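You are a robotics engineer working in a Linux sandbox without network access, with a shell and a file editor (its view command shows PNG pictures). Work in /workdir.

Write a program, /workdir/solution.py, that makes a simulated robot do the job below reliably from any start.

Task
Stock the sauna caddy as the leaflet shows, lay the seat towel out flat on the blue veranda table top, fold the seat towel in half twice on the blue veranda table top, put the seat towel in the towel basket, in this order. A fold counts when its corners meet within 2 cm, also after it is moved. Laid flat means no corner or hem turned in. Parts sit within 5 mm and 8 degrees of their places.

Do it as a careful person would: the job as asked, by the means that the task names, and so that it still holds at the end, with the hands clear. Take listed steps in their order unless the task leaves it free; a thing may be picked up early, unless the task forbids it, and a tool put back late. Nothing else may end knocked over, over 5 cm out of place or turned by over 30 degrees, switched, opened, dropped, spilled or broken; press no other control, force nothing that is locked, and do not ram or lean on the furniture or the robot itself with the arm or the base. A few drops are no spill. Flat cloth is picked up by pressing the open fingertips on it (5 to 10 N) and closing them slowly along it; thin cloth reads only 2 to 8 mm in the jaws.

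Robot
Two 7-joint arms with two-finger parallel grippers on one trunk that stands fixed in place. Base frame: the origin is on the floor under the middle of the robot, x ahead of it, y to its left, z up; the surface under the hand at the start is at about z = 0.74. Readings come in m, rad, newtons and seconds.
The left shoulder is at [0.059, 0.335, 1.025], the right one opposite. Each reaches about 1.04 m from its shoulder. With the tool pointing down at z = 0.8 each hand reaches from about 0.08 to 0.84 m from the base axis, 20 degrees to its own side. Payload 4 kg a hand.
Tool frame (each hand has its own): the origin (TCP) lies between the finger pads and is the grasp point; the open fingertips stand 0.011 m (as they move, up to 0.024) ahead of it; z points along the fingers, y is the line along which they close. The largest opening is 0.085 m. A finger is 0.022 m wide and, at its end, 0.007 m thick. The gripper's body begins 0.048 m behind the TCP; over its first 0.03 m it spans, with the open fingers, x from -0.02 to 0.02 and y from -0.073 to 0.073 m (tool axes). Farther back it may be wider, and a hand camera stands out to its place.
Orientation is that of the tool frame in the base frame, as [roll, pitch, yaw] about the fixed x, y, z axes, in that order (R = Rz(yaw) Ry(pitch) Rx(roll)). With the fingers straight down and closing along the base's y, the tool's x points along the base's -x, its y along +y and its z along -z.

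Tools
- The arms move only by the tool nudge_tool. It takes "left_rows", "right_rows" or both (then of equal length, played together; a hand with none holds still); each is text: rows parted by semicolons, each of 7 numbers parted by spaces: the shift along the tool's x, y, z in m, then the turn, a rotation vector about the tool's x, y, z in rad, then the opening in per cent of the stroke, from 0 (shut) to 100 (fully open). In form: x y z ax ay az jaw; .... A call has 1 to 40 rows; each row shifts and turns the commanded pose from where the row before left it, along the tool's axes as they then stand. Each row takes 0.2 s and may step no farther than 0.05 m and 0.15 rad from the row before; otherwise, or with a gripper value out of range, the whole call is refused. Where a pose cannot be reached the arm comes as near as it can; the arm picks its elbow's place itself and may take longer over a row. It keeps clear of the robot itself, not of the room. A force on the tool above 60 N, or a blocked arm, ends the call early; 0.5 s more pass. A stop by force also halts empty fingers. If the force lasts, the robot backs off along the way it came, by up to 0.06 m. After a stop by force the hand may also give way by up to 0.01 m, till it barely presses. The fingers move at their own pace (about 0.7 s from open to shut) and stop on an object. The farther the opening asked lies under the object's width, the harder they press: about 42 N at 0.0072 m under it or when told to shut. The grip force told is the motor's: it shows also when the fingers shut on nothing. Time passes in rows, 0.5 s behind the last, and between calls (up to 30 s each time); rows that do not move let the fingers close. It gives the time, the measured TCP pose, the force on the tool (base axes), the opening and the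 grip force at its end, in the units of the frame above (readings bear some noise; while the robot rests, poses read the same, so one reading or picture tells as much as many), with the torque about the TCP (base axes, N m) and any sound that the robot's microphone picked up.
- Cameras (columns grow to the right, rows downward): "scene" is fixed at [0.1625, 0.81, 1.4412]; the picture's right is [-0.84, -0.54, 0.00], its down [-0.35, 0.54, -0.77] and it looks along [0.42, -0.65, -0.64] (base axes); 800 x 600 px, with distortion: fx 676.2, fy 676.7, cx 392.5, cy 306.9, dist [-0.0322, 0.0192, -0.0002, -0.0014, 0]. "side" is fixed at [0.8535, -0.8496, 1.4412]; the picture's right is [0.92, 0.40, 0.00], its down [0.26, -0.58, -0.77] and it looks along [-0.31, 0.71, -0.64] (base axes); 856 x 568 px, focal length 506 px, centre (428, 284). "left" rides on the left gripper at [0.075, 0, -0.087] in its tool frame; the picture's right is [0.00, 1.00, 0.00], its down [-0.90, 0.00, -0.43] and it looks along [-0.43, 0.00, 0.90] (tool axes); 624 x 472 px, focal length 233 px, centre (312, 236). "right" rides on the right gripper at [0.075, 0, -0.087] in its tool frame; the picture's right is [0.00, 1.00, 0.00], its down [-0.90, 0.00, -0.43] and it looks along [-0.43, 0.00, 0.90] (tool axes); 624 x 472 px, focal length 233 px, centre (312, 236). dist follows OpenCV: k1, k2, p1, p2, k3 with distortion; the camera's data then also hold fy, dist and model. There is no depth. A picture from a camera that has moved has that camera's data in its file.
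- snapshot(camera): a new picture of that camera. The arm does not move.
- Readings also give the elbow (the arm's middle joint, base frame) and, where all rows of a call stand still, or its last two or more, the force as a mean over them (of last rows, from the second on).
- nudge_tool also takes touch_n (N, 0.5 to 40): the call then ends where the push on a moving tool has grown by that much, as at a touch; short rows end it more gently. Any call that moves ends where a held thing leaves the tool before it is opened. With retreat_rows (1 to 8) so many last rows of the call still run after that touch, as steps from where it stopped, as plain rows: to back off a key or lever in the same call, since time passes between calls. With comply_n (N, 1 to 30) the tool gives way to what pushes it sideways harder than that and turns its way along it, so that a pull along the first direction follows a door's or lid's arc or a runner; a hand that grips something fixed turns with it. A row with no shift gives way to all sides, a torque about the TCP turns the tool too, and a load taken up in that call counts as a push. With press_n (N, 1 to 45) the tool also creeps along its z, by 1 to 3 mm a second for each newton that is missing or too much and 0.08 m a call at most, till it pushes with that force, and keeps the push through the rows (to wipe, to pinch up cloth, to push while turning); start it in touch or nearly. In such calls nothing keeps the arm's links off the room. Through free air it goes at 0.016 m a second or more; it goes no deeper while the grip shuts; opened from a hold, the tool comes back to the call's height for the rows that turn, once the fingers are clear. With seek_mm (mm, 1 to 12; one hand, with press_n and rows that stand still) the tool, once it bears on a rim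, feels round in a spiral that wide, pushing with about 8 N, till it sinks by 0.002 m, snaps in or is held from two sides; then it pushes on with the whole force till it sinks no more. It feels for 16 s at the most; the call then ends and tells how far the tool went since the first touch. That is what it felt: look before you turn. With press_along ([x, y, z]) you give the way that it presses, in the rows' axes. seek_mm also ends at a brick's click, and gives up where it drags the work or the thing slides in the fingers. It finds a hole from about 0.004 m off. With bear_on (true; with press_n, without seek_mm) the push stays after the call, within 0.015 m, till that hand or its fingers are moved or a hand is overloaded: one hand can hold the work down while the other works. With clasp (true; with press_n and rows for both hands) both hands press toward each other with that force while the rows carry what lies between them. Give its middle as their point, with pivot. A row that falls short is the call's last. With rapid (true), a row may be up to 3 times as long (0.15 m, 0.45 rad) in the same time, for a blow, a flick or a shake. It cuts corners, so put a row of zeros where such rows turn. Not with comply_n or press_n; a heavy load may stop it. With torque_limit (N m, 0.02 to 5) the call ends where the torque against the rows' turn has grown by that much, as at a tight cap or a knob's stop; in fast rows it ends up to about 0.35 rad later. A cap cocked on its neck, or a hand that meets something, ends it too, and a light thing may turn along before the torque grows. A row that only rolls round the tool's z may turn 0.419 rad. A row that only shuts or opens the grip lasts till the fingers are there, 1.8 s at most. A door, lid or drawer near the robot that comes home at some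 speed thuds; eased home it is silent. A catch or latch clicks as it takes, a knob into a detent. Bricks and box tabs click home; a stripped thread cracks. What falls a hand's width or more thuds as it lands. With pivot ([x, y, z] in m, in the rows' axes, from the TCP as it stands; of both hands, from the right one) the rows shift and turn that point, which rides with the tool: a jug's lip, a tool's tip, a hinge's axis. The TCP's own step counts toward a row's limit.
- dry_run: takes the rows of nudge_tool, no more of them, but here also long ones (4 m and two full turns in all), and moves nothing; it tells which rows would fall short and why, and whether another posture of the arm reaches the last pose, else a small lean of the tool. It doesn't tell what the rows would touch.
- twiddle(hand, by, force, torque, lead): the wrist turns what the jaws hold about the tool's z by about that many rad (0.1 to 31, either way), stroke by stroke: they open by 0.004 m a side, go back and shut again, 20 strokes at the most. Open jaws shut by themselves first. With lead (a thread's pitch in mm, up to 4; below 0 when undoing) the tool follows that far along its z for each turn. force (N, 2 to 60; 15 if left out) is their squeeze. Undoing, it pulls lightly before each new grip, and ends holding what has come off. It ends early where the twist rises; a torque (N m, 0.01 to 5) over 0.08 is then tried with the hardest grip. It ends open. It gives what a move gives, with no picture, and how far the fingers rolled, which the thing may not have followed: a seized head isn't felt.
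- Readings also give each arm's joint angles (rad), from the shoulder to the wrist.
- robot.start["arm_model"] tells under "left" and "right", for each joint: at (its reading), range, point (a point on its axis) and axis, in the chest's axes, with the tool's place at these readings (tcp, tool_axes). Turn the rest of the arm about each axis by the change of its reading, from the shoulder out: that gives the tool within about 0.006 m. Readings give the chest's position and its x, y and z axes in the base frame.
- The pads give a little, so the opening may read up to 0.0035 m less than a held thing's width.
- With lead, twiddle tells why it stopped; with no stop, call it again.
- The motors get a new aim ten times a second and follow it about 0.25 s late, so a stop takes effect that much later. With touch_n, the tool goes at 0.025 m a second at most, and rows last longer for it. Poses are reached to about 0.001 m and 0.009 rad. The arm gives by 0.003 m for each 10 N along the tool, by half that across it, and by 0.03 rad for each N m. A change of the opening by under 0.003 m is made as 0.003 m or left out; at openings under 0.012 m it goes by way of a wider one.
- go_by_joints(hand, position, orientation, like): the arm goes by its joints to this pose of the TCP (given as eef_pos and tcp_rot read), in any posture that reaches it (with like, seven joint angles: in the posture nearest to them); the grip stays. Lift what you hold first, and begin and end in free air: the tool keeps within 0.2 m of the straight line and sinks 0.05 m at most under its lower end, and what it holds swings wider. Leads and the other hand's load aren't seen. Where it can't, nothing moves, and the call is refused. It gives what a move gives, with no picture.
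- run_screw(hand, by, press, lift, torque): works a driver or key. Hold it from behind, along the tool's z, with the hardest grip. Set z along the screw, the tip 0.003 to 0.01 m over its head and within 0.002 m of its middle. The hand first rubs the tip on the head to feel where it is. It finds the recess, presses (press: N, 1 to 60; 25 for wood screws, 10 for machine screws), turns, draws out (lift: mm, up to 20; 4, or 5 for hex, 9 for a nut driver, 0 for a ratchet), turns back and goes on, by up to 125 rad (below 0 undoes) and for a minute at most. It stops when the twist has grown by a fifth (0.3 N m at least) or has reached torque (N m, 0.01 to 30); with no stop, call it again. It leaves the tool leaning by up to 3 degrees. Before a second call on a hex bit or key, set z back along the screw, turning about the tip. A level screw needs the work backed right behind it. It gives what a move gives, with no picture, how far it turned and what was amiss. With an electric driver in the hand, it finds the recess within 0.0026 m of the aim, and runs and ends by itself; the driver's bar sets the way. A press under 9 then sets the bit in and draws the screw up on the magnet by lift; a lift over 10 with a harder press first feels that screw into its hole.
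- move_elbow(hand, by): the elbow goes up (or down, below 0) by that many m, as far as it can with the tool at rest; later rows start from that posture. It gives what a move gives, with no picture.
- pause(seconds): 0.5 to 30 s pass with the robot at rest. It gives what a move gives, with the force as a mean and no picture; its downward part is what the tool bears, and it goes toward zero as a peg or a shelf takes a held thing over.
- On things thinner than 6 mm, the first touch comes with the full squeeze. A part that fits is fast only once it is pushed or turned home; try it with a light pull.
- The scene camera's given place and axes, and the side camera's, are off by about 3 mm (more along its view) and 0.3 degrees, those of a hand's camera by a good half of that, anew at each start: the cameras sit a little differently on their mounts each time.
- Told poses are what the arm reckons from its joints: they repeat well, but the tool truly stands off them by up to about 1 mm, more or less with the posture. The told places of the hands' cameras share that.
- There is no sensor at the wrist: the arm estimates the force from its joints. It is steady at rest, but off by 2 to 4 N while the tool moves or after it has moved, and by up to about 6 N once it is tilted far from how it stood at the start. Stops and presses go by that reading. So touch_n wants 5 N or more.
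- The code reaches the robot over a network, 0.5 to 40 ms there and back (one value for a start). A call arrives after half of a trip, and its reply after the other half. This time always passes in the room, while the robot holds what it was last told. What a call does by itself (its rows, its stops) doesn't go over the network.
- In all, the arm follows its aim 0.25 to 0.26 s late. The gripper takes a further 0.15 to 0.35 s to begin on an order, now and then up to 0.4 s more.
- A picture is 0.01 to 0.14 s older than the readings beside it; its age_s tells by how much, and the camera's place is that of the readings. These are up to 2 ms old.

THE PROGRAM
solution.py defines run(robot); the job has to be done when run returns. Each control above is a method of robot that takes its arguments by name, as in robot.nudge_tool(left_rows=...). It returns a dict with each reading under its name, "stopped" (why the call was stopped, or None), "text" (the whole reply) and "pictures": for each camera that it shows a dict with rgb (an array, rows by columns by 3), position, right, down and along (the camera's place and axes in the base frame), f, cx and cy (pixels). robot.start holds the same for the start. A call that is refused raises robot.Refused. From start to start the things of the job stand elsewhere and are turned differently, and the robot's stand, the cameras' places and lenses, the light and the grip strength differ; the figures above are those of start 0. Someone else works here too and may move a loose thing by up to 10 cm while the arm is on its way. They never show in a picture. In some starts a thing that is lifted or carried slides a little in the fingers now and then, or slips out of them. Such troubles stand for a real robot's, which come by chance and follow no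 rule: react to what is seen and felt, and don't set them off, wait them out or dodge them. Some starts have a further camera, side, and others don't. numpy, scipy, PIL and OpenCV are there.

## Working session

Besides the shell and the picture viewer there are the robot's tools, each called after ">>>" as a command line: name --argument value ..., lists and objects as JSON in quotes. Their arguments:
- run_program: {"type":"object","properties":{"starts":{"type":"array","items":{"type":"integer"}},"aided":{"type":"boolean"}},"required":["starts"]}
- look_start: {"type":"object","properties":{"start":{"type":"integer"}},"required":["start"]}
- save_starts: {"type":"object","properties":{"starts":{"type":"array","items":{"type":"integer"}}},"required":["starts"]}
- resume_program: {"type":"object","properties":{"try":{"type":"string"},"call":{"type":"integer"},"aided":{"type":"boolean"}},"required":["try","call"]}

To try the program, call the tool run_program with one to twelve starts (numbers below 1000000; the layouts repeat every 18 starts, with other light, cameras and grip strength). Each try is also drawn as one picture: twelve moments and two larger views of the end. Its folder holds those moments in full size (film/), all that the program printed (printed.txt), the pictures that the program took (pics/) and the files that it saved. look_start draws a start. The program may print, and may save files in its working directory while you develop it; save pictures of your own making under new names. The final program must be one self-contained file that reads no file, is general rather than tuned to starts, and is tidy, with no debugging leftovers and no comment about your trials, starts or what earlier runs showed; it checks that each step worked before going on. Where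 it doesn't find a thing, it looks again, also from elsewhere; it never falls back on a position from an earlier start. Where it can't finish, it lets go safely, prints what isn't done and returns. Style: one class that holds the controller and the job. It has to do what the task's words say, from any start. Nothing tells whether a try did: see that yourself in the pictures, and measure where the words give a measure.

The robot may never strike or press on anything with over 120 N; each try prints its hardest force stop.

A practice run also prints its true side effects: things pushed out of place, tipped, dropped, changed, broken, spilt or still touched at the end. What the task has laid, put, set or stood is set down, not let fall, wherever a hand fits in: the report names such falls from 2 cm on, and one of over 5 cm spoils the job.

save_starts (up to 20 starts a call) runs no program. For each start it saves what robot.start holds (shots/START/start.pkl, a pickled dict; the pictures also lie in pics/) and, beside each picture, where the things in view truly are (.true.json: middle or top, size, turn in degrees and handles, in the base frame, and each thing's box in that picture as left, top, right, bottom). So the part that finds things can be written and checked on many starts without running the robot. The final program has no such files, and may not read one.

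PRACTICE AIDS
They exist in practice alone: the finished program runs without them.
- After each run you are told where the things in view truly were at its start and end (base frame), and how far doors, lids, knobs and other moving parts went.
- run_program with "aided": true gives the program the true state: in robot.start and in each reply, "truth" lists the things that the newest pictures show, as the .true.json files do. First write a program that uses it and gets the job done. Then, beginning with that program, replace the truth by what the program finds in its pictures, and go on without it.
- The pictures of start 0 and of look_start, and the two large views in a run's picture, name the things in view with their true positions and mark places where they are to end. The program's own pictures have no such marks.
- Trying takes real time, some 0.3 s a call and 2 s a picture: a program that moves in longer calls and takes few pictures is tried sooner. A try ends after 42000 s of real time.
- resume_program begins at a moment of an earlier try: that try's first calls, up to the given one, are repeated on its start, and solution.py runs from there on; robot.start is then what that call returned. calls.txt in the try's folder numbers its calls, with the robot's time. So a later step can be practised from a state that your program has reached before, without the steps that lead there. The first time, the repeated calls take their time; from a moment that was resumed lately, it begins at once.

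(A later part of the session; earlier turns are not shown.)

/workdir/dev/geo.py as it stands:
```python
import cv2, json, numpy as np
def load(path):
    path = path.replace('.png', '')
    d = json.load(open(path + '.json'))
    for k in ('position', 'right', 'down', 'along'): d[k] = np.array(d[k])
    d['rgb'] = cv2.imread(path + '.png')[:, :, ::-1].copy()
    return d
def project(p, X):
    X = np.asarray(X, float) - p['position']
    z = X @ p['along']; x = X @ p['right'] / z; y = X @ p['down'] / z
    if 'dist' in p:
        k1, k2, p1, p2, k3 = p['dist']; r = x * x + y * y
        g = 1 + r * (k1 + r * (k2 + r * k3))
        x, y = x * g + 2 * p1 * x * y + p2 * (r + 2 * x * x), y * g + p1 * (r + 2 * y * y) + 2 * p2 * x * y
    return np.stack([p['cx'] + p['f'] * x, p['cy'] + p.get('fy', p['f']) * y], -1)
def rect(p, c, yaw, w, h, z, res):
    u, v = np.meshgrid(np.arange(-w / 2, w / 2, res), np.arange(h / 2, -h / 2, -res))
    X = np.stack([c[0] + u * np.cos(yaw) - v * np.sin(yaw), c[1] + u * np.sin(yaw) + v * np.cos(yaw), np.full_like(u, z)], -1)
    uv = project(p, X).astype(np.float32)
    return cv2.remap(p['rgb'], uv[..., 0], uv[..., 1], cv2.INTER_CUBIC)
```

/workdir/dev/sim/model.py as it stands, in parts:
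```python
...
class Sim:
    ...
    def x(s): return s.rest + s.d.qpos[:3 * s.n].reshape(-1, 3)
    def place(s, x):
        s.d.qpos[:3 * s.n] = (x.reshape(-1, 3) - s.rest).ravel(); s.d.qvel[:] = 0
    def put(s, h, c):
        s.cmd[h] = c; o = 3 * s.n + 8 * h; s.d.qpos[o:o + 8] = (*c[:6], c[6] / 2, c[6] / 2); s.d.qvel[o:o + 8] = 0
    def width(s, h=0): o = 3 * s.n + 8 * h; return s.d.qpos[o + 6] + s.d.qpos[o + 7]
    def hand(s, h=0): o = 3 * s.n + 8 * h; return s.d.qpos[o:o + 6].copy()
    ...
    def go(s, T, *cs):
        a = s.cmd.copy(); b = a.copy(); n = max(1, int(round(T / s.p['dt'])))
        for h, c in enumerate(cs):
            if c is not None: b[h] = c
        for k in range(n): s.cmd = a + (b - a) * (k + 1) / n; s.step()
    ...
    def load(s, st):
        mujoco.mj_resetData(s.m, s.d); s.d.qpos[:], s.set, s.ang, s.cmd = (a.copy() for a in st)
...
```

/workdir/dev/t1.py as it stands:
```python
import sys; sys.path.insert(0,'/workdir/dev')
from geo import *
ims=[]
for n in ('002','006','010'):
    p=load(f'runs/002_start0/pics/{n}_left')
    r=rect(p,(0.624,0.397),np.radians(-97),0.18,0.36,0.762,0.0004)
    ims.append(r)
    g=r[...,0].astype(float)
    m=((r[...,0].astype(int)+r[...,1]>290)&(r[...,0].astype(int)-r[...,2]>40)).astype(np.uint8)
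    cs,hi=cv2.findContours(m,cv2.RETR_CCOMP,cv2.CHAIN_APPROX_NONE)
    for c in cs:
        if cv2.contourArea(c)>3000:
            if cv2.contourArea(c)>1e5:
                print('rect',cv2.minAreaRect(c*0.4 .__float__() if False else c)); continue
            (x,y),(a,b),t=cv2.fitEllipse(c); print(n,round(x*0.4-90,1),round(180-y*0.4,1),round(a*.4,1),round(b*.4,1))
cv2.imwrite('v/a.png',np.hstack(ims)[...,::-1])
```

View /workdir/start0/pics/000_side.png

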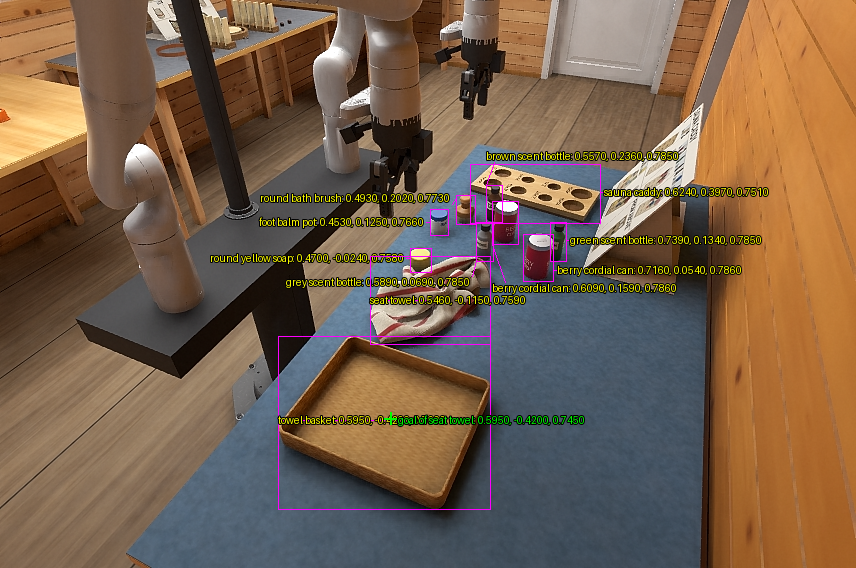

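```bash
cd /workdir; python - <<'E'
import re,glob,numpy as np
seen={}
for f in sorted(glob.glob('runs/*/log.txt')):
    t=open(f).read(); s=int(f.split('start')[1].split('/')[0])
    m=re.findall(r'front ([\d.]+) basket \[(.*?)\]',t); q=re.findall(r'site \[(.*?)\]',t); c=re.findall(r'calibrated \[(.*?)\]',t); l=re.findall(r'leaflet \[(.*?)\]',t)
    if m and q and c and l: seen[s]=(float(m[-1][0]),*[np.round(np.array(x.split(),float),2) for x in (m[-1][1],q[-1],c[-1],l[-1])])
for s in sorted(seen,key=lambda s:(s%18,s)):
    f,b,q,c,l=seen[s]; print(s%18,s,round(f,3),'basket',b,'site',q,'caddy',c,'leaf',l)
E
cat start0/pics/000_side.json | head -40; python -c "
import pickle;d=pickle.load(open('/workdir/shots/0/start.pkl','rb'));print(d['arm_model']['left'])"
```

```text
0 0 0.373 basket [ 0.59 -0.42 -0.01] site [0.59 0.  ] caddy [0.62 0.4  4.59] leaf [ 0.82  0.31 -0.03]
0 18 0.373 basket [ 0.59 -0.42 -0.  ] site [0.59 0.  ] caddy [0.62 0.4  4.59] leaf [0.81 0.32 0.  ]
0 36 0.376 basket [ 0.59 -0.42 -0.  ] site [0.59 0.  ] caddy [0.62 0.4  4.59] leaf [ 0.83  0.31 -0.08]
1 1 0.322 basket [ 0.61 -0.44  0.03] site [ 0.54 -0.06] caddy [0.56 0.39 5.79] leaf [0.8  0.17 0.03]
1 19 0.322 basket [ 0.62 -0.44  0.02] site [ 0.54 -0.06] caddy [0.56 0.39 5.79] leaf [0.81 0.17 0.02]
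1 37 0.322 basket [ 0.61 -0.44  0.01] site [ 0.54 -0.06] caddy [0.56 0.39 5.8 ] leaf [0.81 0.17 0.03]
2 2 0.226 basket [ 0.52 -0.41 -0.07] site [0.45 0.01] caddy [0.46 0.45 5.02] leaf [0.67 0.29 0.03]
2 38 0.223 basket [ 0.52 -0.41 -0.07] site [0.45 0.01] caddy [0.46 0.45 5.02] leaf [0.67 0.29 0.02]
3 3 0.274 basket [ 0.46 -0.28 -0.  ] site [0.5  0.12] caddy [0.47 0.56 2.  ] leaf [0.73 0.48 0.16]
3 21 0.277 basket [ 0.47 -0.28 -0.01] site [0.5  0.12] caddy [0.47 0.56 2.  ] leaf [0.73 0.48 0.17]
3 39 0.277 basket [ 0.47 -0.28 -0.01] site [0.5  0.12] caddy [0.47 0.56 2.  ] leaf [0.74 0.48 0.14]
4 4 0.274 basket [ 0.49 -0.38 -0.29] site [0.5  0.05] caddy [0.49 0.47 1.12] leaf [0.75 0.38 0.02]
4 40 0.274 basket [ 0.49 -0.38 -0.29] site [0.5  0.05] caddy [0.49 0.47 1.11] leaf [0.75 0.38 0.02]
5 5 0.322 basket [ 0.48 -0.36  0.06] site [0.54 0.04] caddy [0.57 0.39 4.75] leaf [0.79 0.23 0.03]
5 23 0.328 basket [ 0.49 -0.35  0.06] site [0.55 0.04] caddy [0.57 0.39 4.75] leaf [0.78 0.23 0.03]
6 6 0.226 basket [ 0.55 -0.38  0.16] site [0.45 0.04] caddy [0.45 0.45 4.69] leaf [0.68 0.41 0.01]
6 42 0.226 basket [ 0.55 -0.38  0.16] site [0.45 0.04] caddy [0.45 0.45 4.68] leaf [0.67 0.41 0.01]
7 7 0.223 basket [ 0.5  -0.38  0.05] site [0.46 0.02] caddy [0.44 0.4  4.69] leaf [0.69 0.3  0.09]
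7 25 0.223 basket [ 0.51 -0.38  0.05] site [0.46 0.02] caddy [0.44 0.4  4.7 ] leaf [0.69 0.3  0.09]
7 43 0.226 basket [ 0.51 -0.39  0.05] site [0.46 0.02] caddy [0.44 0.4  4.7 ] leaf [0.68 0.3  0.08]
8 8 0.277 basket [ 0.47 -0.42 -0.29] site [0.48 0.  ] caddy [0.51 0.43 4.73] leaf [ 0.72  0.29 -0.13]
8 26 0.274 basket [ 0.47 -0.42 -0.29] site [0.48 0.02] caddy [0.51 0.43 4.73] leaf [ 0.71  0.29 -0.13]
9 9 0.325 basket [ 0.51 -0.35 -0.07] site [0.5  0.03] caddy [0.53 0.37 4.69] leaf [0.8  0.33 0.03]
9 27 0.328 basket [ 0.51 -0.35 -0.07] site [0.57 0.03] caddy [0.53 0.37 4.69] leaf [0.8  0.33 0.04]
10 10 0.274 basket [ 0.55 -0.29 -0.01] site [0.5  0.11] caddy [0.5  0.56 4.51] leaf [ 0.73  0.39 -0.04]
10 46 0.271 basket [ 0.55 -0.29  0.01] site [0.49 0.12] caddy [0.5  0.56 4.51] leaf [ 0.73  0.39 -0.03]
11 11 0.274 basket [ 0.54 -0.42 -0.41] site [0.49 0.02] caddy [0.52 0.43 4.73] leaf [ 0.73  0.23 -0.09]
11 47 0.274 basket [ 0.53 -0.43 -0.41] site [0.49 0.02] caddy [0.52 0.43 4.74] leaf [ 0.73  0.23 -0.09]
12 12 0.223 basket [ 0.5  -0.39  0.23] site [0.46 0.02] caddy [0.47 0.41 4.44] leaf [0.68 0.36 0.04]
12 30 0.223 basket [ 0.49 -0.39  0.23] site [0.44 0.02] caddy [0.47 0.4  4.44] leaf [0.68 0.36 0.03]
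12 48 0.226 basket [ 0.5  -0.39  0.22] site [0.44 0.02] caddy [0.47 0.41 4.44] leaf [0.68 0.36 0.03]
13 13 0.274 basket [ 0.44 -0.39 -0.01] site [ 0.48 -0.02] caddy [0.47 0.4  3.96] leaf [0.73 0.26 0.07]
13 31 0.274 basket [ 0.44 -0.39 -0.01] site [ 0.5  -0.02] caddy [0.47 0.4  3.96] leaf [0.73 0.27 0.08]
14 14 0.274 basket [ 0.58 -0.29 -0.03] site [0.48 0.11] caddy [0.52 0.5  4.89] leaf [0.74 0.45 0.06]
15 15 0.373 basket [ 0.59 -0.4  -0.11] site [ 0.56 -0.  ] caddy [0.57 0.43 2.28] leaf [ 0.79  0.23 -0.09]
15 33 0.376 basket [ 0.59 -0.4  -0.11] site [ 0.57 -0.  ] caddy [0.57 0.43 2.28] leaf [ 0.79  0.24 -0.07]
15 51 0.373 basket [ 0.59 -0.4  -0.1 ] site [ 0.56 -0.  ] caddy [0.57 0.43 2.28] leaf [ 0.79  0.23 -0.09]
16 16 0.226 basket [ 0.46 -0.41  0.11] site [0.44 0.01] caddy [0.45 0.46 1.58] leaf [ 0.67  0.27 -0.03]
16 52 0.226 basket [ 0.46 -0.41  0.11] site [0.44 0.01] caddy [0.45 0.46 1.58] leaf [ 0.67  0.27 -0.03]
17 17 0.274 basket [ 0.48 -0.28  0.27] site [0.48 0.14] caddy [0.52 0.59 5.55] leaf [0.74 0.47 0.05]
17 35 0.274 basket [ 0.48 -0.27  0.27] site [0.5  0.14] caddy [0.52 0.59 5.55] leaf [0.74 0.48 0.09]
{"position": [0.8535, -0.8496, 1.4412], "right": [0.916, 0.4011, 0.0], "down": [0.2554, -0.5833, -0.771], "along": [-0.3093, 0.7063, -0.6368], "f": 506.5, "cx": 428.0, "cy": 284.0, "age_s": 0.12}{'at': [-0.12619, 0.42185, -0.56933, 1.4556, 0.22899, 1.33064, 2.68397], 'range': [[-3.05433, 3.05433], [-2.19911, 2.19911], [-3.05433, 3.05433], [0.03491, 2.53073], [-3.05433, 3.05433], [-2.04204, 2.04204], [-3.05433, 3.05433]], 'point': [[0.06, 0.33, -0.1284], [0.0593, 0.3353, 0.0], [0.144, 0.3525, 0.1919], [0.227, 0.3576, 0.3853], [0.4062, 0.2625, 0.3371], [0.4984, 0.2168, 0.3119], [0.4983, 0.2166, 0.1445]], 'axis': [[0.0, 0.0, -1.0], [-0.1259, 0.992, 0.0], [0.4062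, 0.0516, 0.9123], [0.3818, 0.8975, -0.2207], [0.8714, -0.4292, -0.2378], [0.4418, 0.8971, -0.0003], [0.0, -0.0003, -1.0]], 'slides': [False, False, False, False, False, False, False], 'tcp': [0.4983, 0.2166, 0.0024], 'tool_axes': [[-1.0, -0.0001, 0.0], [-0.0001, 1.0, -0.0003], [0.0, -0.0003, -1.0]]}
```

```bash
cd /workdir; ls /tmp/*.py; python dev/story.py '093*'; python /tmp/face.py
```

```text
/tmp/dbg.py
/tmp/f1.py
/tmp/face.py
/tmp/fk.py
/tmp/fk2.py
/tmp/fk3.py
/tmp/lay.py
/tmp/nr.py
/tmp/q.py
/tmp/sh.py
093_start36 r3138 0.07 v42:0.27 heap R k 0.35 v46:0.26 heap k 0.34 R k 0.38 v52:0.46 side v55:0.8 near v58:0.99(8) FIRST v61:0.51 <[4. 8.]> SECOND s7.1 c8.4 c8.0 c7.6 e7.6 v69:0.26 <8> STOW s5.2 e5.2 SLIP <9>
093_start37 r3677 0.07 v42:0.27 heap R k 0.42 v46:0.32 heap k 0.42 v50:0.43 # side v53:0.82 near v56:0.97(13) flip v59:0.95(92) near v62:0.99(8) SMOOTH v68:0.99(8) FIRST v71:0.51 <[ 6. 11.]> SECOND s6.1 e2.4 v73:0.49 peel v76:0.99(11) SMOOTH v82:0.98(11) FIRST v85:0.49 <[4. 7.]> SECOND s6.5 e6.1 R R R R R v90:0.25 heap k v93:0.18 heap
093_start38 r2429 0.07 v42:0.27 heap k 0.41 v46:0.47 side v49:0.97(20) SMOOTH v55:0.97(21) flip v64:0.99(11) SMOOTH SLIP v70:0.99(6) FIRST v73:0.5 <[ 5. 15.]> SECOND s4.6 e4.2 v78:0.25 <82> STOW s6.8 e4.6 SLIP R R <71>
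093_start39 r3707 0.06 v42:0.27 heap k 0.41 v46:0.33 heap k 0.50 v50:0.57 side v53:0.56 side v56:0.89 far v59:0.96(25) side R v60:0.96(25) flip v63:0.9 near v66:0.99(13) FIRST v69:0.47 peel v72:0.49 far v75:0.46 far v78:0.49 heap R k 0.41 v82:0.41 far
093_start40 r3517 0.06 setback v50:0.27 heap k 0.37 v54:0.34 near v57:0.77 far v60:0.94(79) side v63:0.96(15) SMOOTH SLIP v69:0.98(8) FIRST v72:0.5 <[7. 9.]> SECOND R v73:0.5 <[7. 9.]> SECOND R v74:0.5 <[7. 9.]> SECOND R v75:0.5 <[7. 9.]> SECOND R v76:0.5 peel v79:0.56 far v82:0.58 side R v83:0.58 heap R k R R v88:0.2 heap R k R 0.47 R v92:0.48 side R
093_start42 r3692 0.07 v42:0.27 heap k 0.42 v46:0.47 # side v49:0.81 near v52:0.99(8) FIRST v55:0.5 <[ 6. 23.]> SECOND s8.1 c4.8 e3.6 v58:0.49 peel v61:0.99(9) FIRST v64:0.48 peel v67:0.63 far v70:0.98(7) FIRST v73:0.5 heap R k R k R R R k 0.37 v81:0.49 # side R v82:0.49 # side R v83:0.49 # side R v84:0.49 heap SLIP
093_start43 r1949 0.07 v42:0.27 heap k 0.43 v46:0.5 # side v49:0.98(17) SMOOTH v54:0.98(17) FIRST v57:0.51 <[ 7. 14.]> SECOND s7.9 c7.6 c8.4 c7.6 e7.2 v65:0.26 <19> STOW s5.3 e4.8 <27>
093_start46 r2685 0.06 setback v48:0.24 heap k 0.42 v52:0.36 near v55:0.41 flip v58:0.69 side v61:0.99(12) FIRST v64:0.5 <[ 7. 12.]> SECOND s2.3 e2.3 v66:0.49 <[7. 8.]> SECOND s7.9 c6.9 e2.6 v69:0.5 <[7. 7.]> SECOND s9.6 c5.6 e2.6 v75:0.26 <126> STOW s5.6 e5.3 <156>
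093_start47 r3664 0.06 v42:0.27 heap k 0.25 k 0.42 v48:0.42 heap k 0.32 k SLIP v54:0.23 heap k SLIP 0.36 k 0.36 k 0.35 v64:0.66 near v67:0.86 side
093_start48 r3702 0.06 v42:0.27 heap k 0.42 v47:0.51 side v50:0.7 near v53:0.88 far v56:0.99(8) FIRST v59:0.5 <[7. 7.]> SECOND s8.2 c3.1 e3.1 v62:0.49 <[2. 8.]> SECOND s8.6 c3.1 e3.1 v65:0.49 <[ 8. 14.]> SECOND s6.6 e2.7 v70:0.25 <140> STOW s5.9 e3.9 v73:0.25 heap e3.1 k v76:0.17 heap k 0.28 k 0.29 k
093_start51 r3059 0.07 SLIP setback v48:0.27 heap R k 0.36 k 0.45 v54:0.54 # side v57:0.65 near v60:0.97(41) SMOOTH v67:0.97(25) flip SLIP v70:0.99(3) FIRST v73:0.51 <[9. 9.]> SECOND s6.7 e4.0 v78:0.24 <41> R STOW s6.4 e4.0 v81:0.24 <48> R STOW s5.1 e3.2 v84:0.24 <45> R STOW s6.4 e5.6 <59>
093_start52 r2895 0.06 v42:0.27 heap k 0.30 k 0.42 v50:0.52 # side v53:0.96(24) SMOOTH SLIP v59:0.97(11) FIRST v62:0.5 <[11. 13.]> SECOND s3.2 e2.9 v64:0.49 <[11. 30.]> SECOND s4.8 e3.2 v66:0.49 <[11. 11.]> SECOND s8.1 c3.2 e3.2 v72:0.24 <86> STOW s8.1 c6.4 e6.0 SLIP R R <74>
084_start18 BR+35 BR+13
084_start19 BL+6 BL+7 half(11,6) 2nd s12.3 half(11,7) 2nd s11.2 half(9,7) 2nd s11.2 half(10,7) 2nd s11.2 half(9,7) 2nd s10.9 half(8,7) 2nd s11.2 half(6,7) 2nd s10.9 half(6,7) 2nd s11.2 half(6,7) 2nd s11.2
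084_start21 BL+22 BL+16 hung(-7,4) BL+40 BL+16
084_start23 BL+14 half(14,2) 2nd s3.1 e2.7 half(21,2) 2nd s5.4 e2.7 half(22,2) 2nd s3.1 e3.1 <62> s6.5 e6.1
084_start25 AL+47 AL+47 BL+39 BL+22 BL+27 BL+20 BL+21 BL+19
084_start26 BL+37 BL+26 BL+40 BL+29 AL+20
084_start27 
084_start30 BL+17 BL+16 half(20,-1) 2nd s7.3 e6.7 <21> s3.6 e3.6 <25> <55> <41>
084_start31 AR+40 AR+6 AR+29 AR+4 AR+6 half(13,-7) 2nd s10.4 half(14,-5) 2nd s6.5 e6.0 <19> s6.0 e5.7
084_start32 
084_start33 AR+31 AR+54 BR+23 BR+24 AR+19 AR+12 half(8,-7) 2nd s12.5 half(8,-5) 2nd s9.9 half(9,-3) 2nd s10.3
084_start35 BL+1 half(4,-4) 2nd s8.5 e4.9 <15> s6.5 e5.9
092_start11 BL-7 hung(-0,-7) half(-5,1) <18>
093_start36 AL+2 hung(7,2) half(6,0) 2nd s7.1 c8.4 c8.0 c7.6 e7.6 <8>
093_start37 AL+9 BL+3 BL+3 hung(6,4) half(1,6) 2nd s6.1 e2.4 AL+0 AL-2 hung(-1,7) half(4,2) 2nd s6.5 e6.1 s4.8 e4.4 e1.7
093_start38 BL+31 BL+31 AL+16 AL+9 hung(8,2) half(10,-0) 2nd s4.6 e4.2 <82> s6.8 e4.6
093_start39 BL+8 hung(-12,33) hung(-7,9)
093_start40 AL+17 hung(4,15) half(6,7) 2nd half(6,7) 2nd half(6,7) 2nd half(6,7) 2nd s6.4 s2.4 e2.4 s0.0 e0.0
093_start42 BL+9 hung(7,5) half(6,10) 2nd s8.1 c4.8 e3.6 AL+9 hung(25,-1) hung(10,125) BL+16 hung(11,13)
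093_start43 AL+13 AL+13 hung(8,4) half(10,6) 2nd s7.9 c7.6 c8.4 c7.6 e7.2 <19>
093_start46 BL+9 hung(7,-3) half(1,5) 2nd s2.3 e2.3 half(1,5) 2nd s7.9 c6.9 e2.6 half(1,5) 2nd s9.6 c5.6 e2.6 <126> e5.3
093_start47 
093_start48 BL+16 hung(10,10) half(4,7) 2nd s8.2 c3.1 e3.1 half(2,8) 2nd s8.6 c3.1 e3.1 half(2,8) 2nd s6.6 e2.7 <140> s5.9 e3.9
093_start51 AL+62 AL+37 BL+9 hung(7,11) half(3,8) 2nd s6.7 e4.0 <41> s6.4 e4.0 <48> <45>
093_start52 BL+16 hung(15,12) half(1,10) 2nd s3.2 e2.9 half(26,10) 2nd s4.8 e3.2 half(6,10) 2nd s8.1 c3.2 e3.2 <86> e6.0
```

```bash
cd /workdir; cat dev/sim/model.py dev/sim/t1.py; cat /tmp/face.py
```

```text
"""A rough offline model of the towel and of floating grippers, from own measurements."""
import mujoco, numpy as np, time, cv2
from scipy.spatial.transform import Rotation
BASE = dict(nx=23, ny=17, dx=0.0196, dy=0.0207, dt=0.002, it=30, rho=0.3, r=0.0013, mu_t=0.5, mu_c=0.8, mu_f=1.2, k=1.0e-4, yld=0.6, tc=0.004, patch=4, hands=1,
            imp='0.95 0.999 0.001', eimp='0.95 0.99 0.001', air=1.0, front=None)
def cross(a, b):
    return a[:, [1, 2, 0]] * b[:, [2, 0, 1]] - a[:, [2, 0, 1]] * b[:, [1, 2, 0]]
class Sim:
    def __init__(s, **kw):
        p = s.p = dict(BASE, **kw); nx, ny = p['nx'], p['ny']; s.idx = idx = np.arange(nx * ny).reshape(nx, ny); s.n = nx * ny
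        s.mv = mv = p['rho'] * p['dx'] * p['dy']
        tris = lambda I: [t for i in range(I.shape[0] - 1) for j in range(I.shape[1] - 1) for t in ((I[i, j], I[i + 1, j], I[i + 1, j + 1]), (I[i, j], I[i + 1, j + 1], I[i, j + 1]))]
        s.tri = np.array(tris(idx))
        B = ''.join(f'<body name="v{idx[i,j]}" pos="{i*p["dx"]} {j*p["dy"]} 0"><inertial pos="0 0 0" mass="{mv}" diaginertia="1e-9 1e-9 1e-9"/>'
                    + ''.join(f'<joint type="slide" axis="{a}" damping="{mv*p["air"]}"/>' for a in ('1 0 0', '0 1 0', '0 0 1')) + '</body>' for i in range(nx) for j in range(ny))
        def flex(name, I, extra):
            loc = np.arange(I.size).reshape(I.shape)
            return (f'<flex name="{name}" dim="2" radius="{p["r"]}" body="{" ".join("v%d" % v for v in I.ravel())}" vertex="{"0 0 0 " * I.size}" '
                    f'element="{" ".join(str(v) for t in tris(loc) for v in t)}">{extra}</flex>')
        F = flex('all', idx, '<contact contype="0" conaffinity="0" selfcollide="none" internal="false"/>'); q = p['patch']
        for i in range(0, nx - 1, q):
            for j in range(0, ny - 1, q):
                F += flex(f'p{i}_{j}', idx[i:i + q + 1, j:j + q + 1], f'<contact selfcollide="narrow" internal="false" friction="{p["mu_c"]}" solref="{p["tc"]} 1" solimp="{p["imp"]}" condim="3"/><edge damping="1e-9"/>')
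        con = f'priority="1" solref="{p["tc"]} 1" solimp="{p["imp"]}"'
        H = A = E = ''
        for h in range(p['hands']):
            H += (f'<body name="h{h}" gravcomp="1"><inertial pos="0 0 0" mass="1" diaginertia=".01 .01 .01"/>'
                  + ''.join(f'<joint name="h{h}{a}" type="slide" axis="{v}" damping="150"/>' for a, v in zip('xyz', ('1 0 0', '0 1 0', '0 0 1')))
                  + ''.join(f'<joint name="h{h}r{a}" axis="{v}" damping="1"/>' for a, v in zip('zyx', ('0 0 1', '0 1 0', '1 0 0'))))
            for n, g in (('a', 1), ('b', -1)):
                H += (f'<body name="h{h}{n}" gravcomp="1"><inertial pos="0 0 0" mass="0.1" diaginertia="1e-5 1e-5 1e-5"/><joint name="h{h}{n}" type="slide" axis="0 {g} 0" damping="40"/>'
                      + ''.join(f'<geom type="box" size=".011 .0035 .009375" pos="0 {g*.0035} {z}" friction="{p["mu_f"]}" {con}/>' for z in (.009375, .028125))
                      + f'<geom type="box" size=".011 .006 .015" pos="0 {g*.012} .04" friction="0.6" {con}/></body>')
            H += '</body>'
            A += ''.join(f'<position joint="h{h}{a}" kp="{k}"/>' for a, k in zip(('x', 'y', 'z', 'rz', 'ry', 'rx'), (6667, 6667, 3333, 33, 33, 33)))
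            A += f'<position joint="h{h}a" kp="20000" forcerange="-84 84"/>'
            E += f'<joint joint1="h{h}a" joint2="h{h}b" solref="0.004 1" solimp="0.99 0.999 0.001"/>'
        T = (f'<geom type="plane" size="1 1 .1" friction="{p["mu_t"]}" {con}/>' if p['front'] is None else
             f'<geom type="box" size=".5 .8 .015" pos="{p["front"]+.5} 0 -.015" friction="{p["mu_t"]}" {con}/>') + p.get('extra', '').replace('CON', con)
        s.m = m = mujoco.MjModel.from_xml_string(f'''<mujoco><option timestep="{p["dt"]}" solver="{p.get("solver","CG")}" iterations="{p["it"]}" tolerance="1e-8" integrator="Euler" cone="{p.get("cone","pyramidal")}" jacobian="sparse"/><size memory="200M"/>
<worldbody>{T}{B}{H}</worldbody><deformable>{F}</deformable><equality><flex flex="all" solref="{p.get("etc",p["tc"])} 1" solimp="{p["eimp"]}"/>{E}</equality><actuator>{A}</actuator></mujoco>''')
        s.d = mujoco.MjData(m); s.rest = m.body_pos[1:1 + s.n].copy()
        owner = {}
        for t in s.tri:
            for k in range(3): owner[t[k], t[(k + 1) % 3]] = t[(k + 2) % 3]
        s.hinge = np.array([(a, b, c, owner[b, a]) for (a, b), c in owner.items() if a < b and (b, a) in owner])
        e = np.linalg.norm(s.rest[s.hinge[:, 0]] - s.rest[s.hinge[:, 1]], axis=1); s.w = e ** 2 / (p['dx'] * p['dy']) * p['k']
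        s.lim = p['yld'] * np.sqrt(p['dx'] * p['dy']) / e; s.set = np.zeros(len(e)); s.ang = np.zeros(len(e))
        s.flat = (3 * s.hinge.T[:, :, None] + np.arange(3)).ravel(); s.cmd = np.zeros((p['hands'], 7)); s.film = []
        for h in range(p['hands']): s.put(h, (0, 0.3 * h, 0.5, 0, 0, 0, 0.085))
    @property
    def x(s): return s.rest + s.d.qpos[:3 * s.n].reshape(-1, 3)
    def place(s, x):
        s.d.qpos[:3 * s.n] = (x.reshape(-1, 3) - s.rest).ravel(); s.d.qvel[:] = 0
    def put(s, h, c):
        s.cmd[h] = c; o = 3 * s.n + 8 * h; s.d.qpos[o:o + 8] = (*c[:6], c[6] / 2, c[6] / 2); s.d.qvel[o:o + 8] = 0
    def width(s, h=0): o = 3 * s.n + 8 * h; return s.d.qpos[o + 6] + s.d.qpos[o + 7]
    def hand(s, h=0): o = 3 * s.n + 8 * h; return s.d.qpos[o:o + 6].copy()
    def force(s, h=0): return 3333 * (s.hand(h)[2] - s.cmd[h, 2])
    def bend(s):
        x = s.x; a, b, c, d = (x[s.hinge[:, k]] for k in range(4)); e = b - a; ca, da = c - a, d - a
        n1, n2 = cross(e, ca), cross(da, e); ee = (e * e).sum(1); L = np.sqrt(ee)
        ang = np.arctan2((cross(n1, n2) * e).sum(1) / L, (n1 * n2).sum(1)); s.ang = ang = s.ang + (ang - s.ang + np.pi) % (2 * np.pi) - np.pi
        s.set = np.clip(s.set, ang - s.lim, ang + s.lim); M = s.w * (ang - s.p.get('keep', 1.0) * s.set) * L
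        fc, fd = n1 * (M / (n1 * n1).sum(1))[:, None], n2 * (M / (n2 * n2).sum(1))[:, None]
        fb = -fc * ((ca * e).sum(1) / ee)[:, None] - fd * ((da * e).sum(1) / ee)[:, None]
        s.d.qfrc_applied[:3 * s.n] = np.bincount(s.flat, np.array([-fb - fc - fd, fb, fc, fd]).ravel(), 3 * s.n)
    def step(s):
        s.bend(); c = s.cmd.copy(); c[:, 6] /= 2; s.d.ctrl[:] = c.ravel(); mujoco.mj_step(s.m, s.d)
    def go(s, T, *cs):
        a = s.cmd.copy(); b = a.copy(); n = max(1, int(round(T / s.p['dt'])))
        for h, c in enumerate(cs):
            if c is not None: b[h] = c
        for k in range(n): s.cmd = a + (b - a) * (k + 1) / n; s.step()
    def save(s): return s.d.qpos.copy(), s.set.copy(), s.ang.copy(), s.cmd.copy()
    def load(s, st):
        mujoco.mj_resetData(s.m, s.d); s.d.qpos[:], s.set, s.ang, s.cmd = (a.copy() for a in st)
    def shot(s, label=''):
        mujoco.mj_kinematics(s.m, s.d); C = np.array(np.meshgrid(*[(-1, 1)] * 3)).reshape(3, -1).T
        s.film.append((label, s.x, [s.d.geom_xpos[g] + (C * s.m.geom_size[g]) @ s.d.geom_xmat[g].reshape(3, 3).T for g in range(1, s.m.ngeom)]))
def section(tri, shot, axis, level, lo, size, scale):
    """cut at coordinate[axis] = level; the other plane axis runs to the right"""
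    label, x, boxes = shot; u = 1 - axis; W, H = (int(v * scale) for v in size); im = np.full((H, W, 3), 255, np.uint8)
    px = lambda P: np.int32(np.stack([(P[..., u] - lo[0]) * scale, H - (P[..., 2] - lo[1]) * scale], -1))
    cv2.line(im, (0, int(H + lo[1] * scale)), (W, int(H + lo[1] * scale)), (200, 120, 0))
    for b in boxes: cv2.fillConvexPoly(im, cv2.convexHull(px(b)), (190, 190, 190))
    for k, t in enumerate(tri):
        P = x[t]; v = P[:, axis] - level
        cut = [P[i] + (P[j] - P[i]) * v[i] / (v[i] - v[j]) for i, j in ((0, 1), (1, 2), (2, 0)) if v[i] * v[j] < 0]
        if len(cut) == 2: cv2.line(im, *map(tuple, px(np.array(cut))), COL(t), max(1, int(0.0016 * scale)))
    cv2.putText(im, label, (2, 11), 0, 0.4, (0, 0, 0)); cv2.rectangle(im, (0, 0), (W - 1, H - 1), (0, 0, 0))
    return im
NY = 17
COL = lambda t: (0, 0, 220) if (t % NY).mean() > (NY - 1) / 2 else (0, 140, 0)
def view(tri, shot, centre, scale, size, az=-2.6, el=0.7):
    label, x, boxes = shot; W, H = size; im = np.full((H, W, 3), (235, 215, 190), np.uint8)
    t_ = np.array([np.cos(az) * np.cos(el), np.sin(az) * np.cos(el), np.sin(el)]); r = np.array([-np.sin(az), np.cos(az), 0]); u = np.cross(t_, r)
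    px = lambda P: np.int32(np.stack([W / 2 + (P - centre) @ r * scale, H / 2 - (P - centre) @ u * scale], -1))
    P = x[tri]; n = np.cross(P[:, 1] - P[:, 0], P[:, 2] - P[:, 0]); n /= np.linalg.norm(n, axis=1)[:, None]
    items = [(p.mean(0) @ t_ + 3 * p[:, 2].mean(), px(p), tuple(int(v) for v in (np.array(COL(t)) * 0.5 + 140) * (0.45 + 0.55 * abs(k @ (0.3, 0.4, 0.87))))) for p, t, k in zip(P, tri, n)]
    for _, q, c in sorted(items, key=lambda i: i[0]): cv2.fillConvexPoly(im, q, c); cv2.polylines(im, [q], True, tuple(int(0.8 * v) for v in c))
    for b in boxes: cv2.polylines(im, [cv2.convexHull(px(b))], True, (30, 30, 30))
    cv2.putText(im, label, (2, 11), 0, 0.4, (0, 0, 0)); return im
def sheet(ims, cols, name='/workdir/v/a.png'):
    ims = ims + [np.full_like(ims[0], 255)] * (-len(ims) % cols)
    cv2.imwrite(name, np.vstack([np.hstack(ims[k:k + cols]) for k in range(0, len(ims), cols)]))
from model import *
import sys
kw=eval('dict(%s)'%(sys.argv[1] if len(sys.argv)>1 else ''))
s=Sim(nx=11,**kw); s.place(s.rest+(0,0,0.0013)); t=time.time(); s.go(0.2); print((time.time()-t)/100*1000,'ms',s.d.ncon,s.x[:,2].min(),s.x[:,2].max())
# single ridge, closing along y
c=lambda z,g:(0.019,0.1656,z,0,0,0,g)
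s.put(0,c(0.006,0.058)); s.go(0.3,c(-0.0005,0.058)); s.go(0.1); print(s.force()); s.shot()
for g in (0.044,0.03,0.015,0.0,-0.005): s.go(0.5,c(-0.0005,g)); s.shot('%.1f F%.0f'%(1000*s.width(),s.force()))
s.go(0.5,c(0.02,-0.005)); s.shot('%.1f'%(1000*s.width())); s.go(0.5,c(0.06,-0.005)); s.shot('%.1f'%(1000*s.width()))
s.go(0.5,c(0.004,-0.005)); s.go(0.3,c(0.004,0.05)); s.go(0.3,c(0.08,0.05)); s.shot()
print(time.time()-t,s.d.time)
sheet([section(s.tri,f,0,0.0191,(0.11,-0.005),(0.11,0.1),2200) for f in s.film],5)
import re,glob,numpy as np
for d in sorted(glob.glob('/workdir/runs/093*')+glob.glob('/workdir/runs/092*')+glob.glob('/workdir/runs/084*')):
    out=[]
    for l in open(d+'/log.txt'):
        if m:=re.search(r'v(\d+) .* T round open (\S+) top \S+ (.*)',l):
            c=np.array(eval(m[3]))*1000
            if float(m[2])>=0.97:
                a,b=c[1]-c[0],c[3]-c[0]; face='A' if a[0]*b[1]-a[1]*b[0]<0 else 'B'
                out.append(f"{face}{'L' if c[0,1]>c[1,1] else 'R'}{np.linalg.norm((c[0]-c[2])[:2])-np.linalg.norm((c[1]-c[3])[:2]):+.0f}")
        elif m:=re.search(r'C (hung|half) (\[\[.*\]\])',l):
            c=np.array(eval(m[2]))
            if np.linalg.norm(c[0]-c[3])<60 and np.linalg.norm(c[0]-c[1])>380:
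                u=(c[0]-c[1])[:2]/np.linalg.norm((c[0]-c[1])[:2])
                out.append(f"{m[1]}({(c[0]-c[3])[:2]@u:.0f},{-(c[2]-c[1])[:2]@u:.0f})")
        elif 'STEP second' in l: out.append('2nd')
        elif (m:=re.search(r'\] (shut|chewed) \[\((\S+?),',l)) and any(o=='2nd' for o in out[-4:]): out.append(m[1][0]+str(round(1000*float(m[2]),1)))
        elif (m:=re.search(r'\] eased \[(\S+?)\]',l)) and any(o=='2nd' for o in out[-5:]): out.append('e'+str(round(1000*float(m[1]),1)))
        elif m:=re.search(r'== quarter (\d+)',l): out.append(f'<{m[1]}>')
    print(d.split('/')[-1],' '.join(out)[:330])
```

```bash
cd /workdir/dev/sim; cat > t2.py <<'E'
from model import *
import sys
kw=eval('dict(%s)'%(sys.argv[1] if len(sys.argv)>1 else ''))
s=Sim(nx=11,**kw); s.place(s.rest+(0,0,0.0013)); t=time.time(); s.go(0.2)
c=lambda z,g:(0.019,0.1656,z,0,0,0,g)
s.put(0,c(0.006,0.058))
for k in range(20):
    s.go(0.02,c(max(0.006-0.0005*k,-0.0005),0.058)); print(round(s.d.time,3),s.d.ncon,s.d.solver_niter[0],np.round(s.hand()*1000,1),round(s.width()*1000,1),np.round([s.x[:,2].min()*1000,s.x[:,2].max()*1000,abs(s.d.qvel).max()],2))
E
python t2.py
```

```text
0.22 260 8 [ 19.  165.6   6.    0.    0.    0. ] 58.0 [1.3 1.3 0. ]
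0.24 260 8 [ 19.  165.6   5.9   0.    0.    0. ] 58.0 [1.3  1.3  0.01]
0.26 260 8 [ 19.  165.6   5.7   0.    0.    0. ] 58.0 [1.3  1.3  0.01]
0.28 260 7 [ 19.  165.6   5.4   0.    0.    0. ] 58.0 [1.3  1.3  0.02]
0.3 260 7 [ 19.  165.6   5.    0.    0.    0. ] 58.0 [1.3  1.3  0.02]
0.32 260 8 [ 19.  165.6   4.5   0.    0.    0. ] 58.0 [1.3  1.3  0.02]
0.34 260 8 [ 19.  165.6   4.    0.    0.    0. ] 58.0 [1.3  1.3  0.02]
0.36 260 7 [ 19.  165.6   3.6   0.    0.    0. ] 58.0 [1.3  1.3  0.02]
0.38 260 7 [ 19.  165.6   3.1   0.    0.    0. ] 58.0 [1.3  1.3  0.02]
0.4 260 8 [ 19.  165.6   2.6   0.    0.    0. ] 58.0 [1.3  1.3  0.02]
0.42 207 30 [ 19.  165.6   2.1  -0.    0.    0. ] 58.0 [1.22 1.53 0.06]
0.44 233 30 [ 19.  165.6   1.7  -0.    0.    0. ] 58.0 [1.06 1.6  0.07]
0.46 235 30 [ 19.  165.6   1.5  -0.    0.    0. ] 58.0 [0.9  1.35 0.05]
0.48 198 30 [ 19.  165.6   1.4  -0.    0.    0. ] 58.0 [0.72 1.57 0.12]
0.5 2884 30 [  27.3  176.    85.6   65.9  -45.6 -496.6] -29.8 [-112863.12  137204.9   140164.88]
0.002 283 30 [-0. -0.  0.  0. -0.  0.] 0.3 [-78.26   1.74  39.13]
0.008 672 30 [ 1.8 15.   0.3  0.1  0.2  0.1] 8.0 [-6038.58  4042.7   3034.64]
0.014 3435 30 [  34.7 -208.1  520.  -222.   338.6 1611.6] -285.8 [-12725491.2   24259649.15  17618650.17]
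0.004 262 30 [ 0.3  2.9  0.1  0.  -0.   0. ] 2.3 [-12.37  16.89  47.58]
0.01 3356 30 [ 3.9 18.6 18.9 -3.   0.1 14.2] -32.1 [-45200.42  52121.41 113128.81]WARNING: Nan, Inf or huge value in QACC at DOF 9. The simulation is unstable. Time = 0.5040.
```

```bash
cd /workdir/dev/sim; sed -i "s|damping=\"{mv\*p\[\"air\"\]}\"/>'|damping=\"{mv*p[\"air\"]}\" armature=\"{mv*p.get(\"arm\",0)}\"/>'|; s|integrator=\"Euler\"|integrator=\"{p.get(\"integ\",\"Euler\")}\"|; s|jacobian=\"sparse\"/>|jacobian=\"sparse\"><flag eulerdamp=\"{p.get(\"ed\",\"enable\")}\"/></option>|" model.py; grep -n armature model.py | cut -c1-150
(time python t2.py "solver='Newton'" | tail -7) 2>&1 | grep -v '^$\|user\|sys'; (time python t2.py "it=200" | tail -7) 2>&1 | grep -v '^$\|user\|sys';  (time python t2.py "ed='disable'" | tail -7) 2>&1 | grep -v '^$\|user\|sys'
```

```text
15:                    + ''.join(f'<joint type="slide" axis="{a}" damping="{mv*p["air"]}" armature="{mv*p.get("arm",0)}"/>' for a in ('1 0 0', '0 1 0'
0.48 269 3 [ 19.  165.6   1.4  -0.    0.    0. ] 58.0 [0.85 1.3  0.02]
0.5 270 5 [ 19.  165.6   1.4  -0.    0.    0. ] 58.0 [0.83 1.3  0.  ]
0.52 263 5 [ 19.  165.6   1.4  -0.    0.    0. ] 58.0 [0.83 1.3  0.03]
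0.54 269 4 [ 19.  165.6   1.4  -0.    0.    0. ] 58.0 [0.83 1.3  0.02]
0.56 270 5 [ 19.  165.6   1.4  -0.    0.    0. ] 58.0 [0.83 1.3  0.  ]
0.58 270 3 [ 19.  165.6   1.4  -0.    0.    0. ] 58.0 [0.83 1.3  0.  ]
0.6 270 4 [ 19.  165.6   1.4  -0.    0.    0. ] 58.0 [0.83 1.3  0.  ]
real	0m1.214s
0.48 270 63 [ 19.  165.6   1.4  -0.    0.    0. ] 58.0 [0.85 1.3  0.01]
0.5 270 70 [ 19.  165.6   1.4  -0.    0.    0. ] 58.0 [0.83 1.3  0.01]
0.52 263 71 [ 19.  165.6   1.4  -0.    0.    0. ] 58.0 [0.83 1.3  0.03]
0.54 269 73 [ 19.  165.6   1.4  -0.    0.    0. ] 58.0 [0.83 1.3  0.02]
0.56 270 50 [ 19.  165.6   1.4  -0.    0.    0. ] 58.0 [0.83 1.3  0.  ]
0.58 270 44 [ 19.  165.6   1.4  -0.    0.    0. ] 58.0 [0.83 1.3  0.  ]
0.6 270 37 [ 19.  165.6   1.4  -0.    0.    0. ] 58.0 [0.83 1.3  0.  ]
real	0m1.470s
0.48 266 30 [ 19.  165.6   1.4  -0.    0.    0. ] 58.0 [0.85 1.3  0.02]
0.5 266 30 [ 19.  165.6   1.4  -0.    0.    0. ] 58.0 [0.83 1.3  0.03]
0.52 265 30 [ 19.  165.6   1.4  -0.    0.    0. ] 58.0 [0.83 1.3  0.02]
0.54 267 30 [ 19.  165.6   1.4  -0.    0.    0. ] 58.0 [0.83 1.3  0.01]
0.56 268 30 [ 19.  165.6   1.4  -0.    0.    0. ] 58.0 [0.83 1.3  0.02]
0.58 268 30 [ 19.  165.6   1.4  -0.    0.    0. ] 58.0 [0.83 1.3  0.02]
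0.6 270 30 [ 19.  165.6   1.4  -0.    0.    0. ] 58.0 [0.83 1.3  0.  ]
real	0m1.072s
```

```bash
cd /workdir/dev/sim; sed -i "s|p.get(\"solver\",\"CG\")|p.get(\"solver\",\"Newton\")|; s|p.get(\"ed\",\"enable\")|p.get(\"ed\",\"disable\")|" model.py; (python t1.py "solver='CG',it=40"; python t1.py)
```

```text
1.29652738571167 ms 260 0.0012986432385297313 0.0012996609937987195
6.252758688735025
16.031046152114868 0.5860000000000004
1.8108296394348145 ms 260 0.0012986432385311106 0.001299660993798323
6.252761838019355
33.06479501724243 5.199999999999649WARNING: Nan, Inf or huge value in QACC at DOF 524. The simulation is unstable. Time = 4.6140.
```

View /workdir/v/a.png

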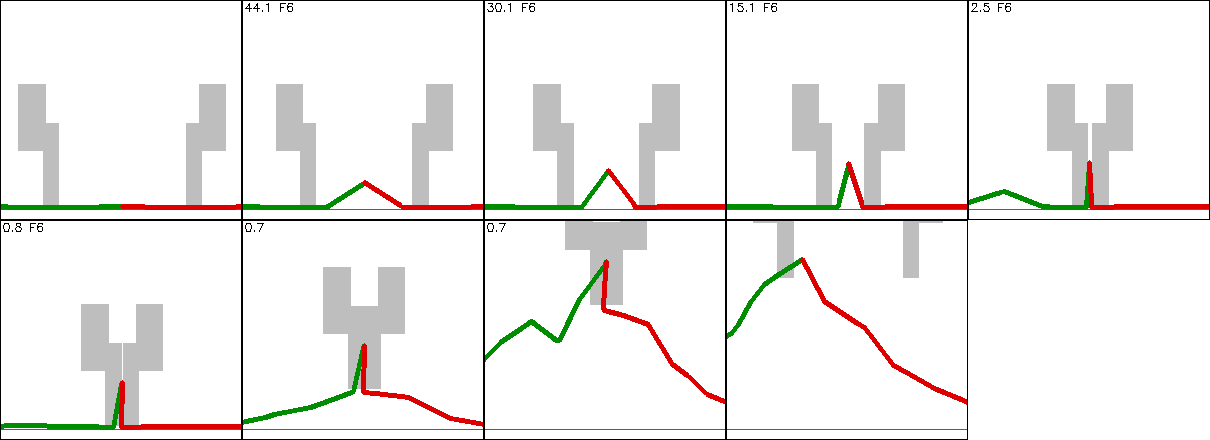

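```bash
cd /workdir; for r in 016 017 018 019; do for d in runs/${r}_*; do echo "## $d"; grep -E ' C |eased|squeeze|pressed|shut|VAR|==' $d/log.txt | cut -c1-200 | head -24; done; done
```

```text
## runs/016_start11
[0 v-1 t429 r0] VAR tall 0.085 0.03 0.0
[9 v0 t452 r47] squeeze 0.05500000000000001 [(0.0544, 11.2), (0.0554, 5.9)]
[16 v2 t462 r98] squeeze 0.0 [(0.0101, 9.8), (0.0065, 5.1)]
[18 v3 t465 r116] eased [0.004, 0.0043]
[22 v5 t468 r139] C hung [[594, 128, 52], [578, 116, 36], [586, 124, 49], [591, 111, 53]] 0.957
[25 v6 t471 r161] C down [[596, 85, 11], [582, 99, 1], [596, 77, 2], [600, 55, 0]] 0.797
[32 v9 t475 r181] C open [[594, 84, 11], [582, 99, 0], [595, 77, 2], [600, 55, 0]] 0.764
## runs/017_start11
[0 v-1 t429 r0] VAR roll 0.062 0.0 0.55
[9 v0 t454 r53] squeeze 0.0 [(0.0112, 10.6), (0.0115, 11.9)]
[11 v1 t456 r70] eased [0.0112, 0.0115]
[15 v3 t460 r90] C hung [[597, 130, 59], [432, 159, 0], [401, 21, 0], [586, 126, 40]] 0.952
[18 v4 t463 r109] C down [[596, 92, 12], [424, 150, 0], [404, -10, 0], [567, 59, 0]] 0.79
[25 v7 t468 r124] C open [[596, 93, 10], [424, 150, 0], [403, -9, 0], [567, 60, 0]] 0.786
## runs/018_start11
[0 v-1 t429 r0] VAR (0.085, 0.0, 0.04, 0.0) (0.05, 0.07)
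[9 v0 t455 r63] squeeze 0.0 [(0.0047, 8.7), (0.0047, 6.2)]
[11 v1 t455 r65] C g2 [[577, 161, 9], [569, 163, 0], [580, -105, 0], [580, -106, 2]] 0.773
[12 v1 t458 r85] eased [0.004, 0.0047]
[14 v2 t458 r86] C eased [[580, 160, 8], [572, 164, 0], [574, -106, 0], [574, -108, 3]] 0.784
[16 v2 t461 r108] C hung [[597, 175, 51], [589, 163, 33], [585, 164, 50], [591, 153, 51]] 0.956
[18 v2 t465 r135] C down [[595, 95, 8], [587, 112, 1], [591, 84, 2], [595, 72, 0]] 0.786
[25 v4 t477 r155] C quarter [[588, 80, 9], [579, 97, 1], [585, 71, 1], [589, 59, 0]] 0.762
[34 v5 t500 r201] squeeze 0.025 [(0.0241, 6.3), (0.0238, 6.9)]
[36 v6 t502 r221] squeeze 0.0 [(0.0068, 12.6), (0.0112, 14.2)]
[39 v8 t502 r225] C p2 [[589, 80, 9], [579, 96, 1], [586, 70, 2], [591, 58, 0]] 0.771
[40 v8 t505 r249] eased [0.005, 0.005]
[42 v9 t505 r250] C eased [[584, 87, 10], [576, 105, 0], [582, 80, 2], [587, 67, 0]] 0.778
[44 v9 t508 r268] C hung [[576, 79, 53], [570, 71, 34], [575, 70, 53], [574, 64, 52]] 0.959
[46 v9 t511 r287] C down [[581, 20, 14], [558, 17, 0], [580, 16, 4], [580, 8, 0]] 0.782
[53 v11 t524 r312] C again [[584, -6, 13], [560, -10, 0], [583, -10, 3], [581, -17, 0]] 0.763
## runs/019_start11
[0 v-1 t429 r0] VAR (0.085, 0.025, 0.04, 0.0) (0.068, 0.05)
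[9 v0 t452 r44] squeeze 0.06 [(0.0619, 9.0), (0.0612, 7.4)]
[10 v0 t452 r46] C g1 [[582, 178, 6], [576, 177, 0], [580, -124, 0], [581, -129, 2]] 0.767
[15 v0 t462 r95] squeeze 0.0 [(0.0065, 9.0), (0.0058, 6.4)]
[17 v1 t462 r97] C g2 [[580, 144, 10], [571, 149, 0], [576, -97, 0], [577, -92, 4]] 0.789
[18 v1 t465 r115] eased [0.0061, 0.005]
[20 v2 t465 r117] C eased [[581, 141, 9], [571, 149, 0], [570, -100, 0], [572, -93, 4]] 0.801
[22 v2 t468 r138] C hung [[598, 163, 55], [585, 158, 37], [583, 157, 36], [592, 150, 53]] 0.958
[24 v2 t471 r156] C down [[597, 83, 8], [584, 99, 4], [588, 93, 1], [598, 57, 0]] 0.802
[31 v4 t483 r178] C quarter [[595, 57, 9], [583, 74, 4], [587, 68, 1], [597, 33, 0]] 0.769
[40 v5 t507 r231] squeeze 0.034 [(0.0338, 9.0), (0.0248, 9.2)]
[42 v6 t510 r255] squeeze 0.0 [(0.0076, 16.8), (0.0076, 18.8)]
[45 v8 t510 r258] C p2 [[597, 52, 7], [586, 67, 4], [590, 62, 0], [600, 27, 0]] 0.777
[46 v8 t513 r282] eased [0.0068, 0.0068]
[48 v9 t513 r286] C eased [[602, 50, 8], [591, 67, 4], [595, 62, 1], [603, 26, 0]] 0.778
[50 v9 t516 r309] C hung [[594, 63, 83], [579, 56, 66], [579, 55, 64], [590, 31, 99]] 0.962
[52 v9 t518 r336] C down [[597, -16, 4], [584, 1, 5], [586, 0, 1], [593, -51, 0]] 0.786
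[59 v11 t529 r359] C again [[596, -43, 5], [584, -25, 5], [585, -26, 1], [592, -78, 0]] 0.767
```

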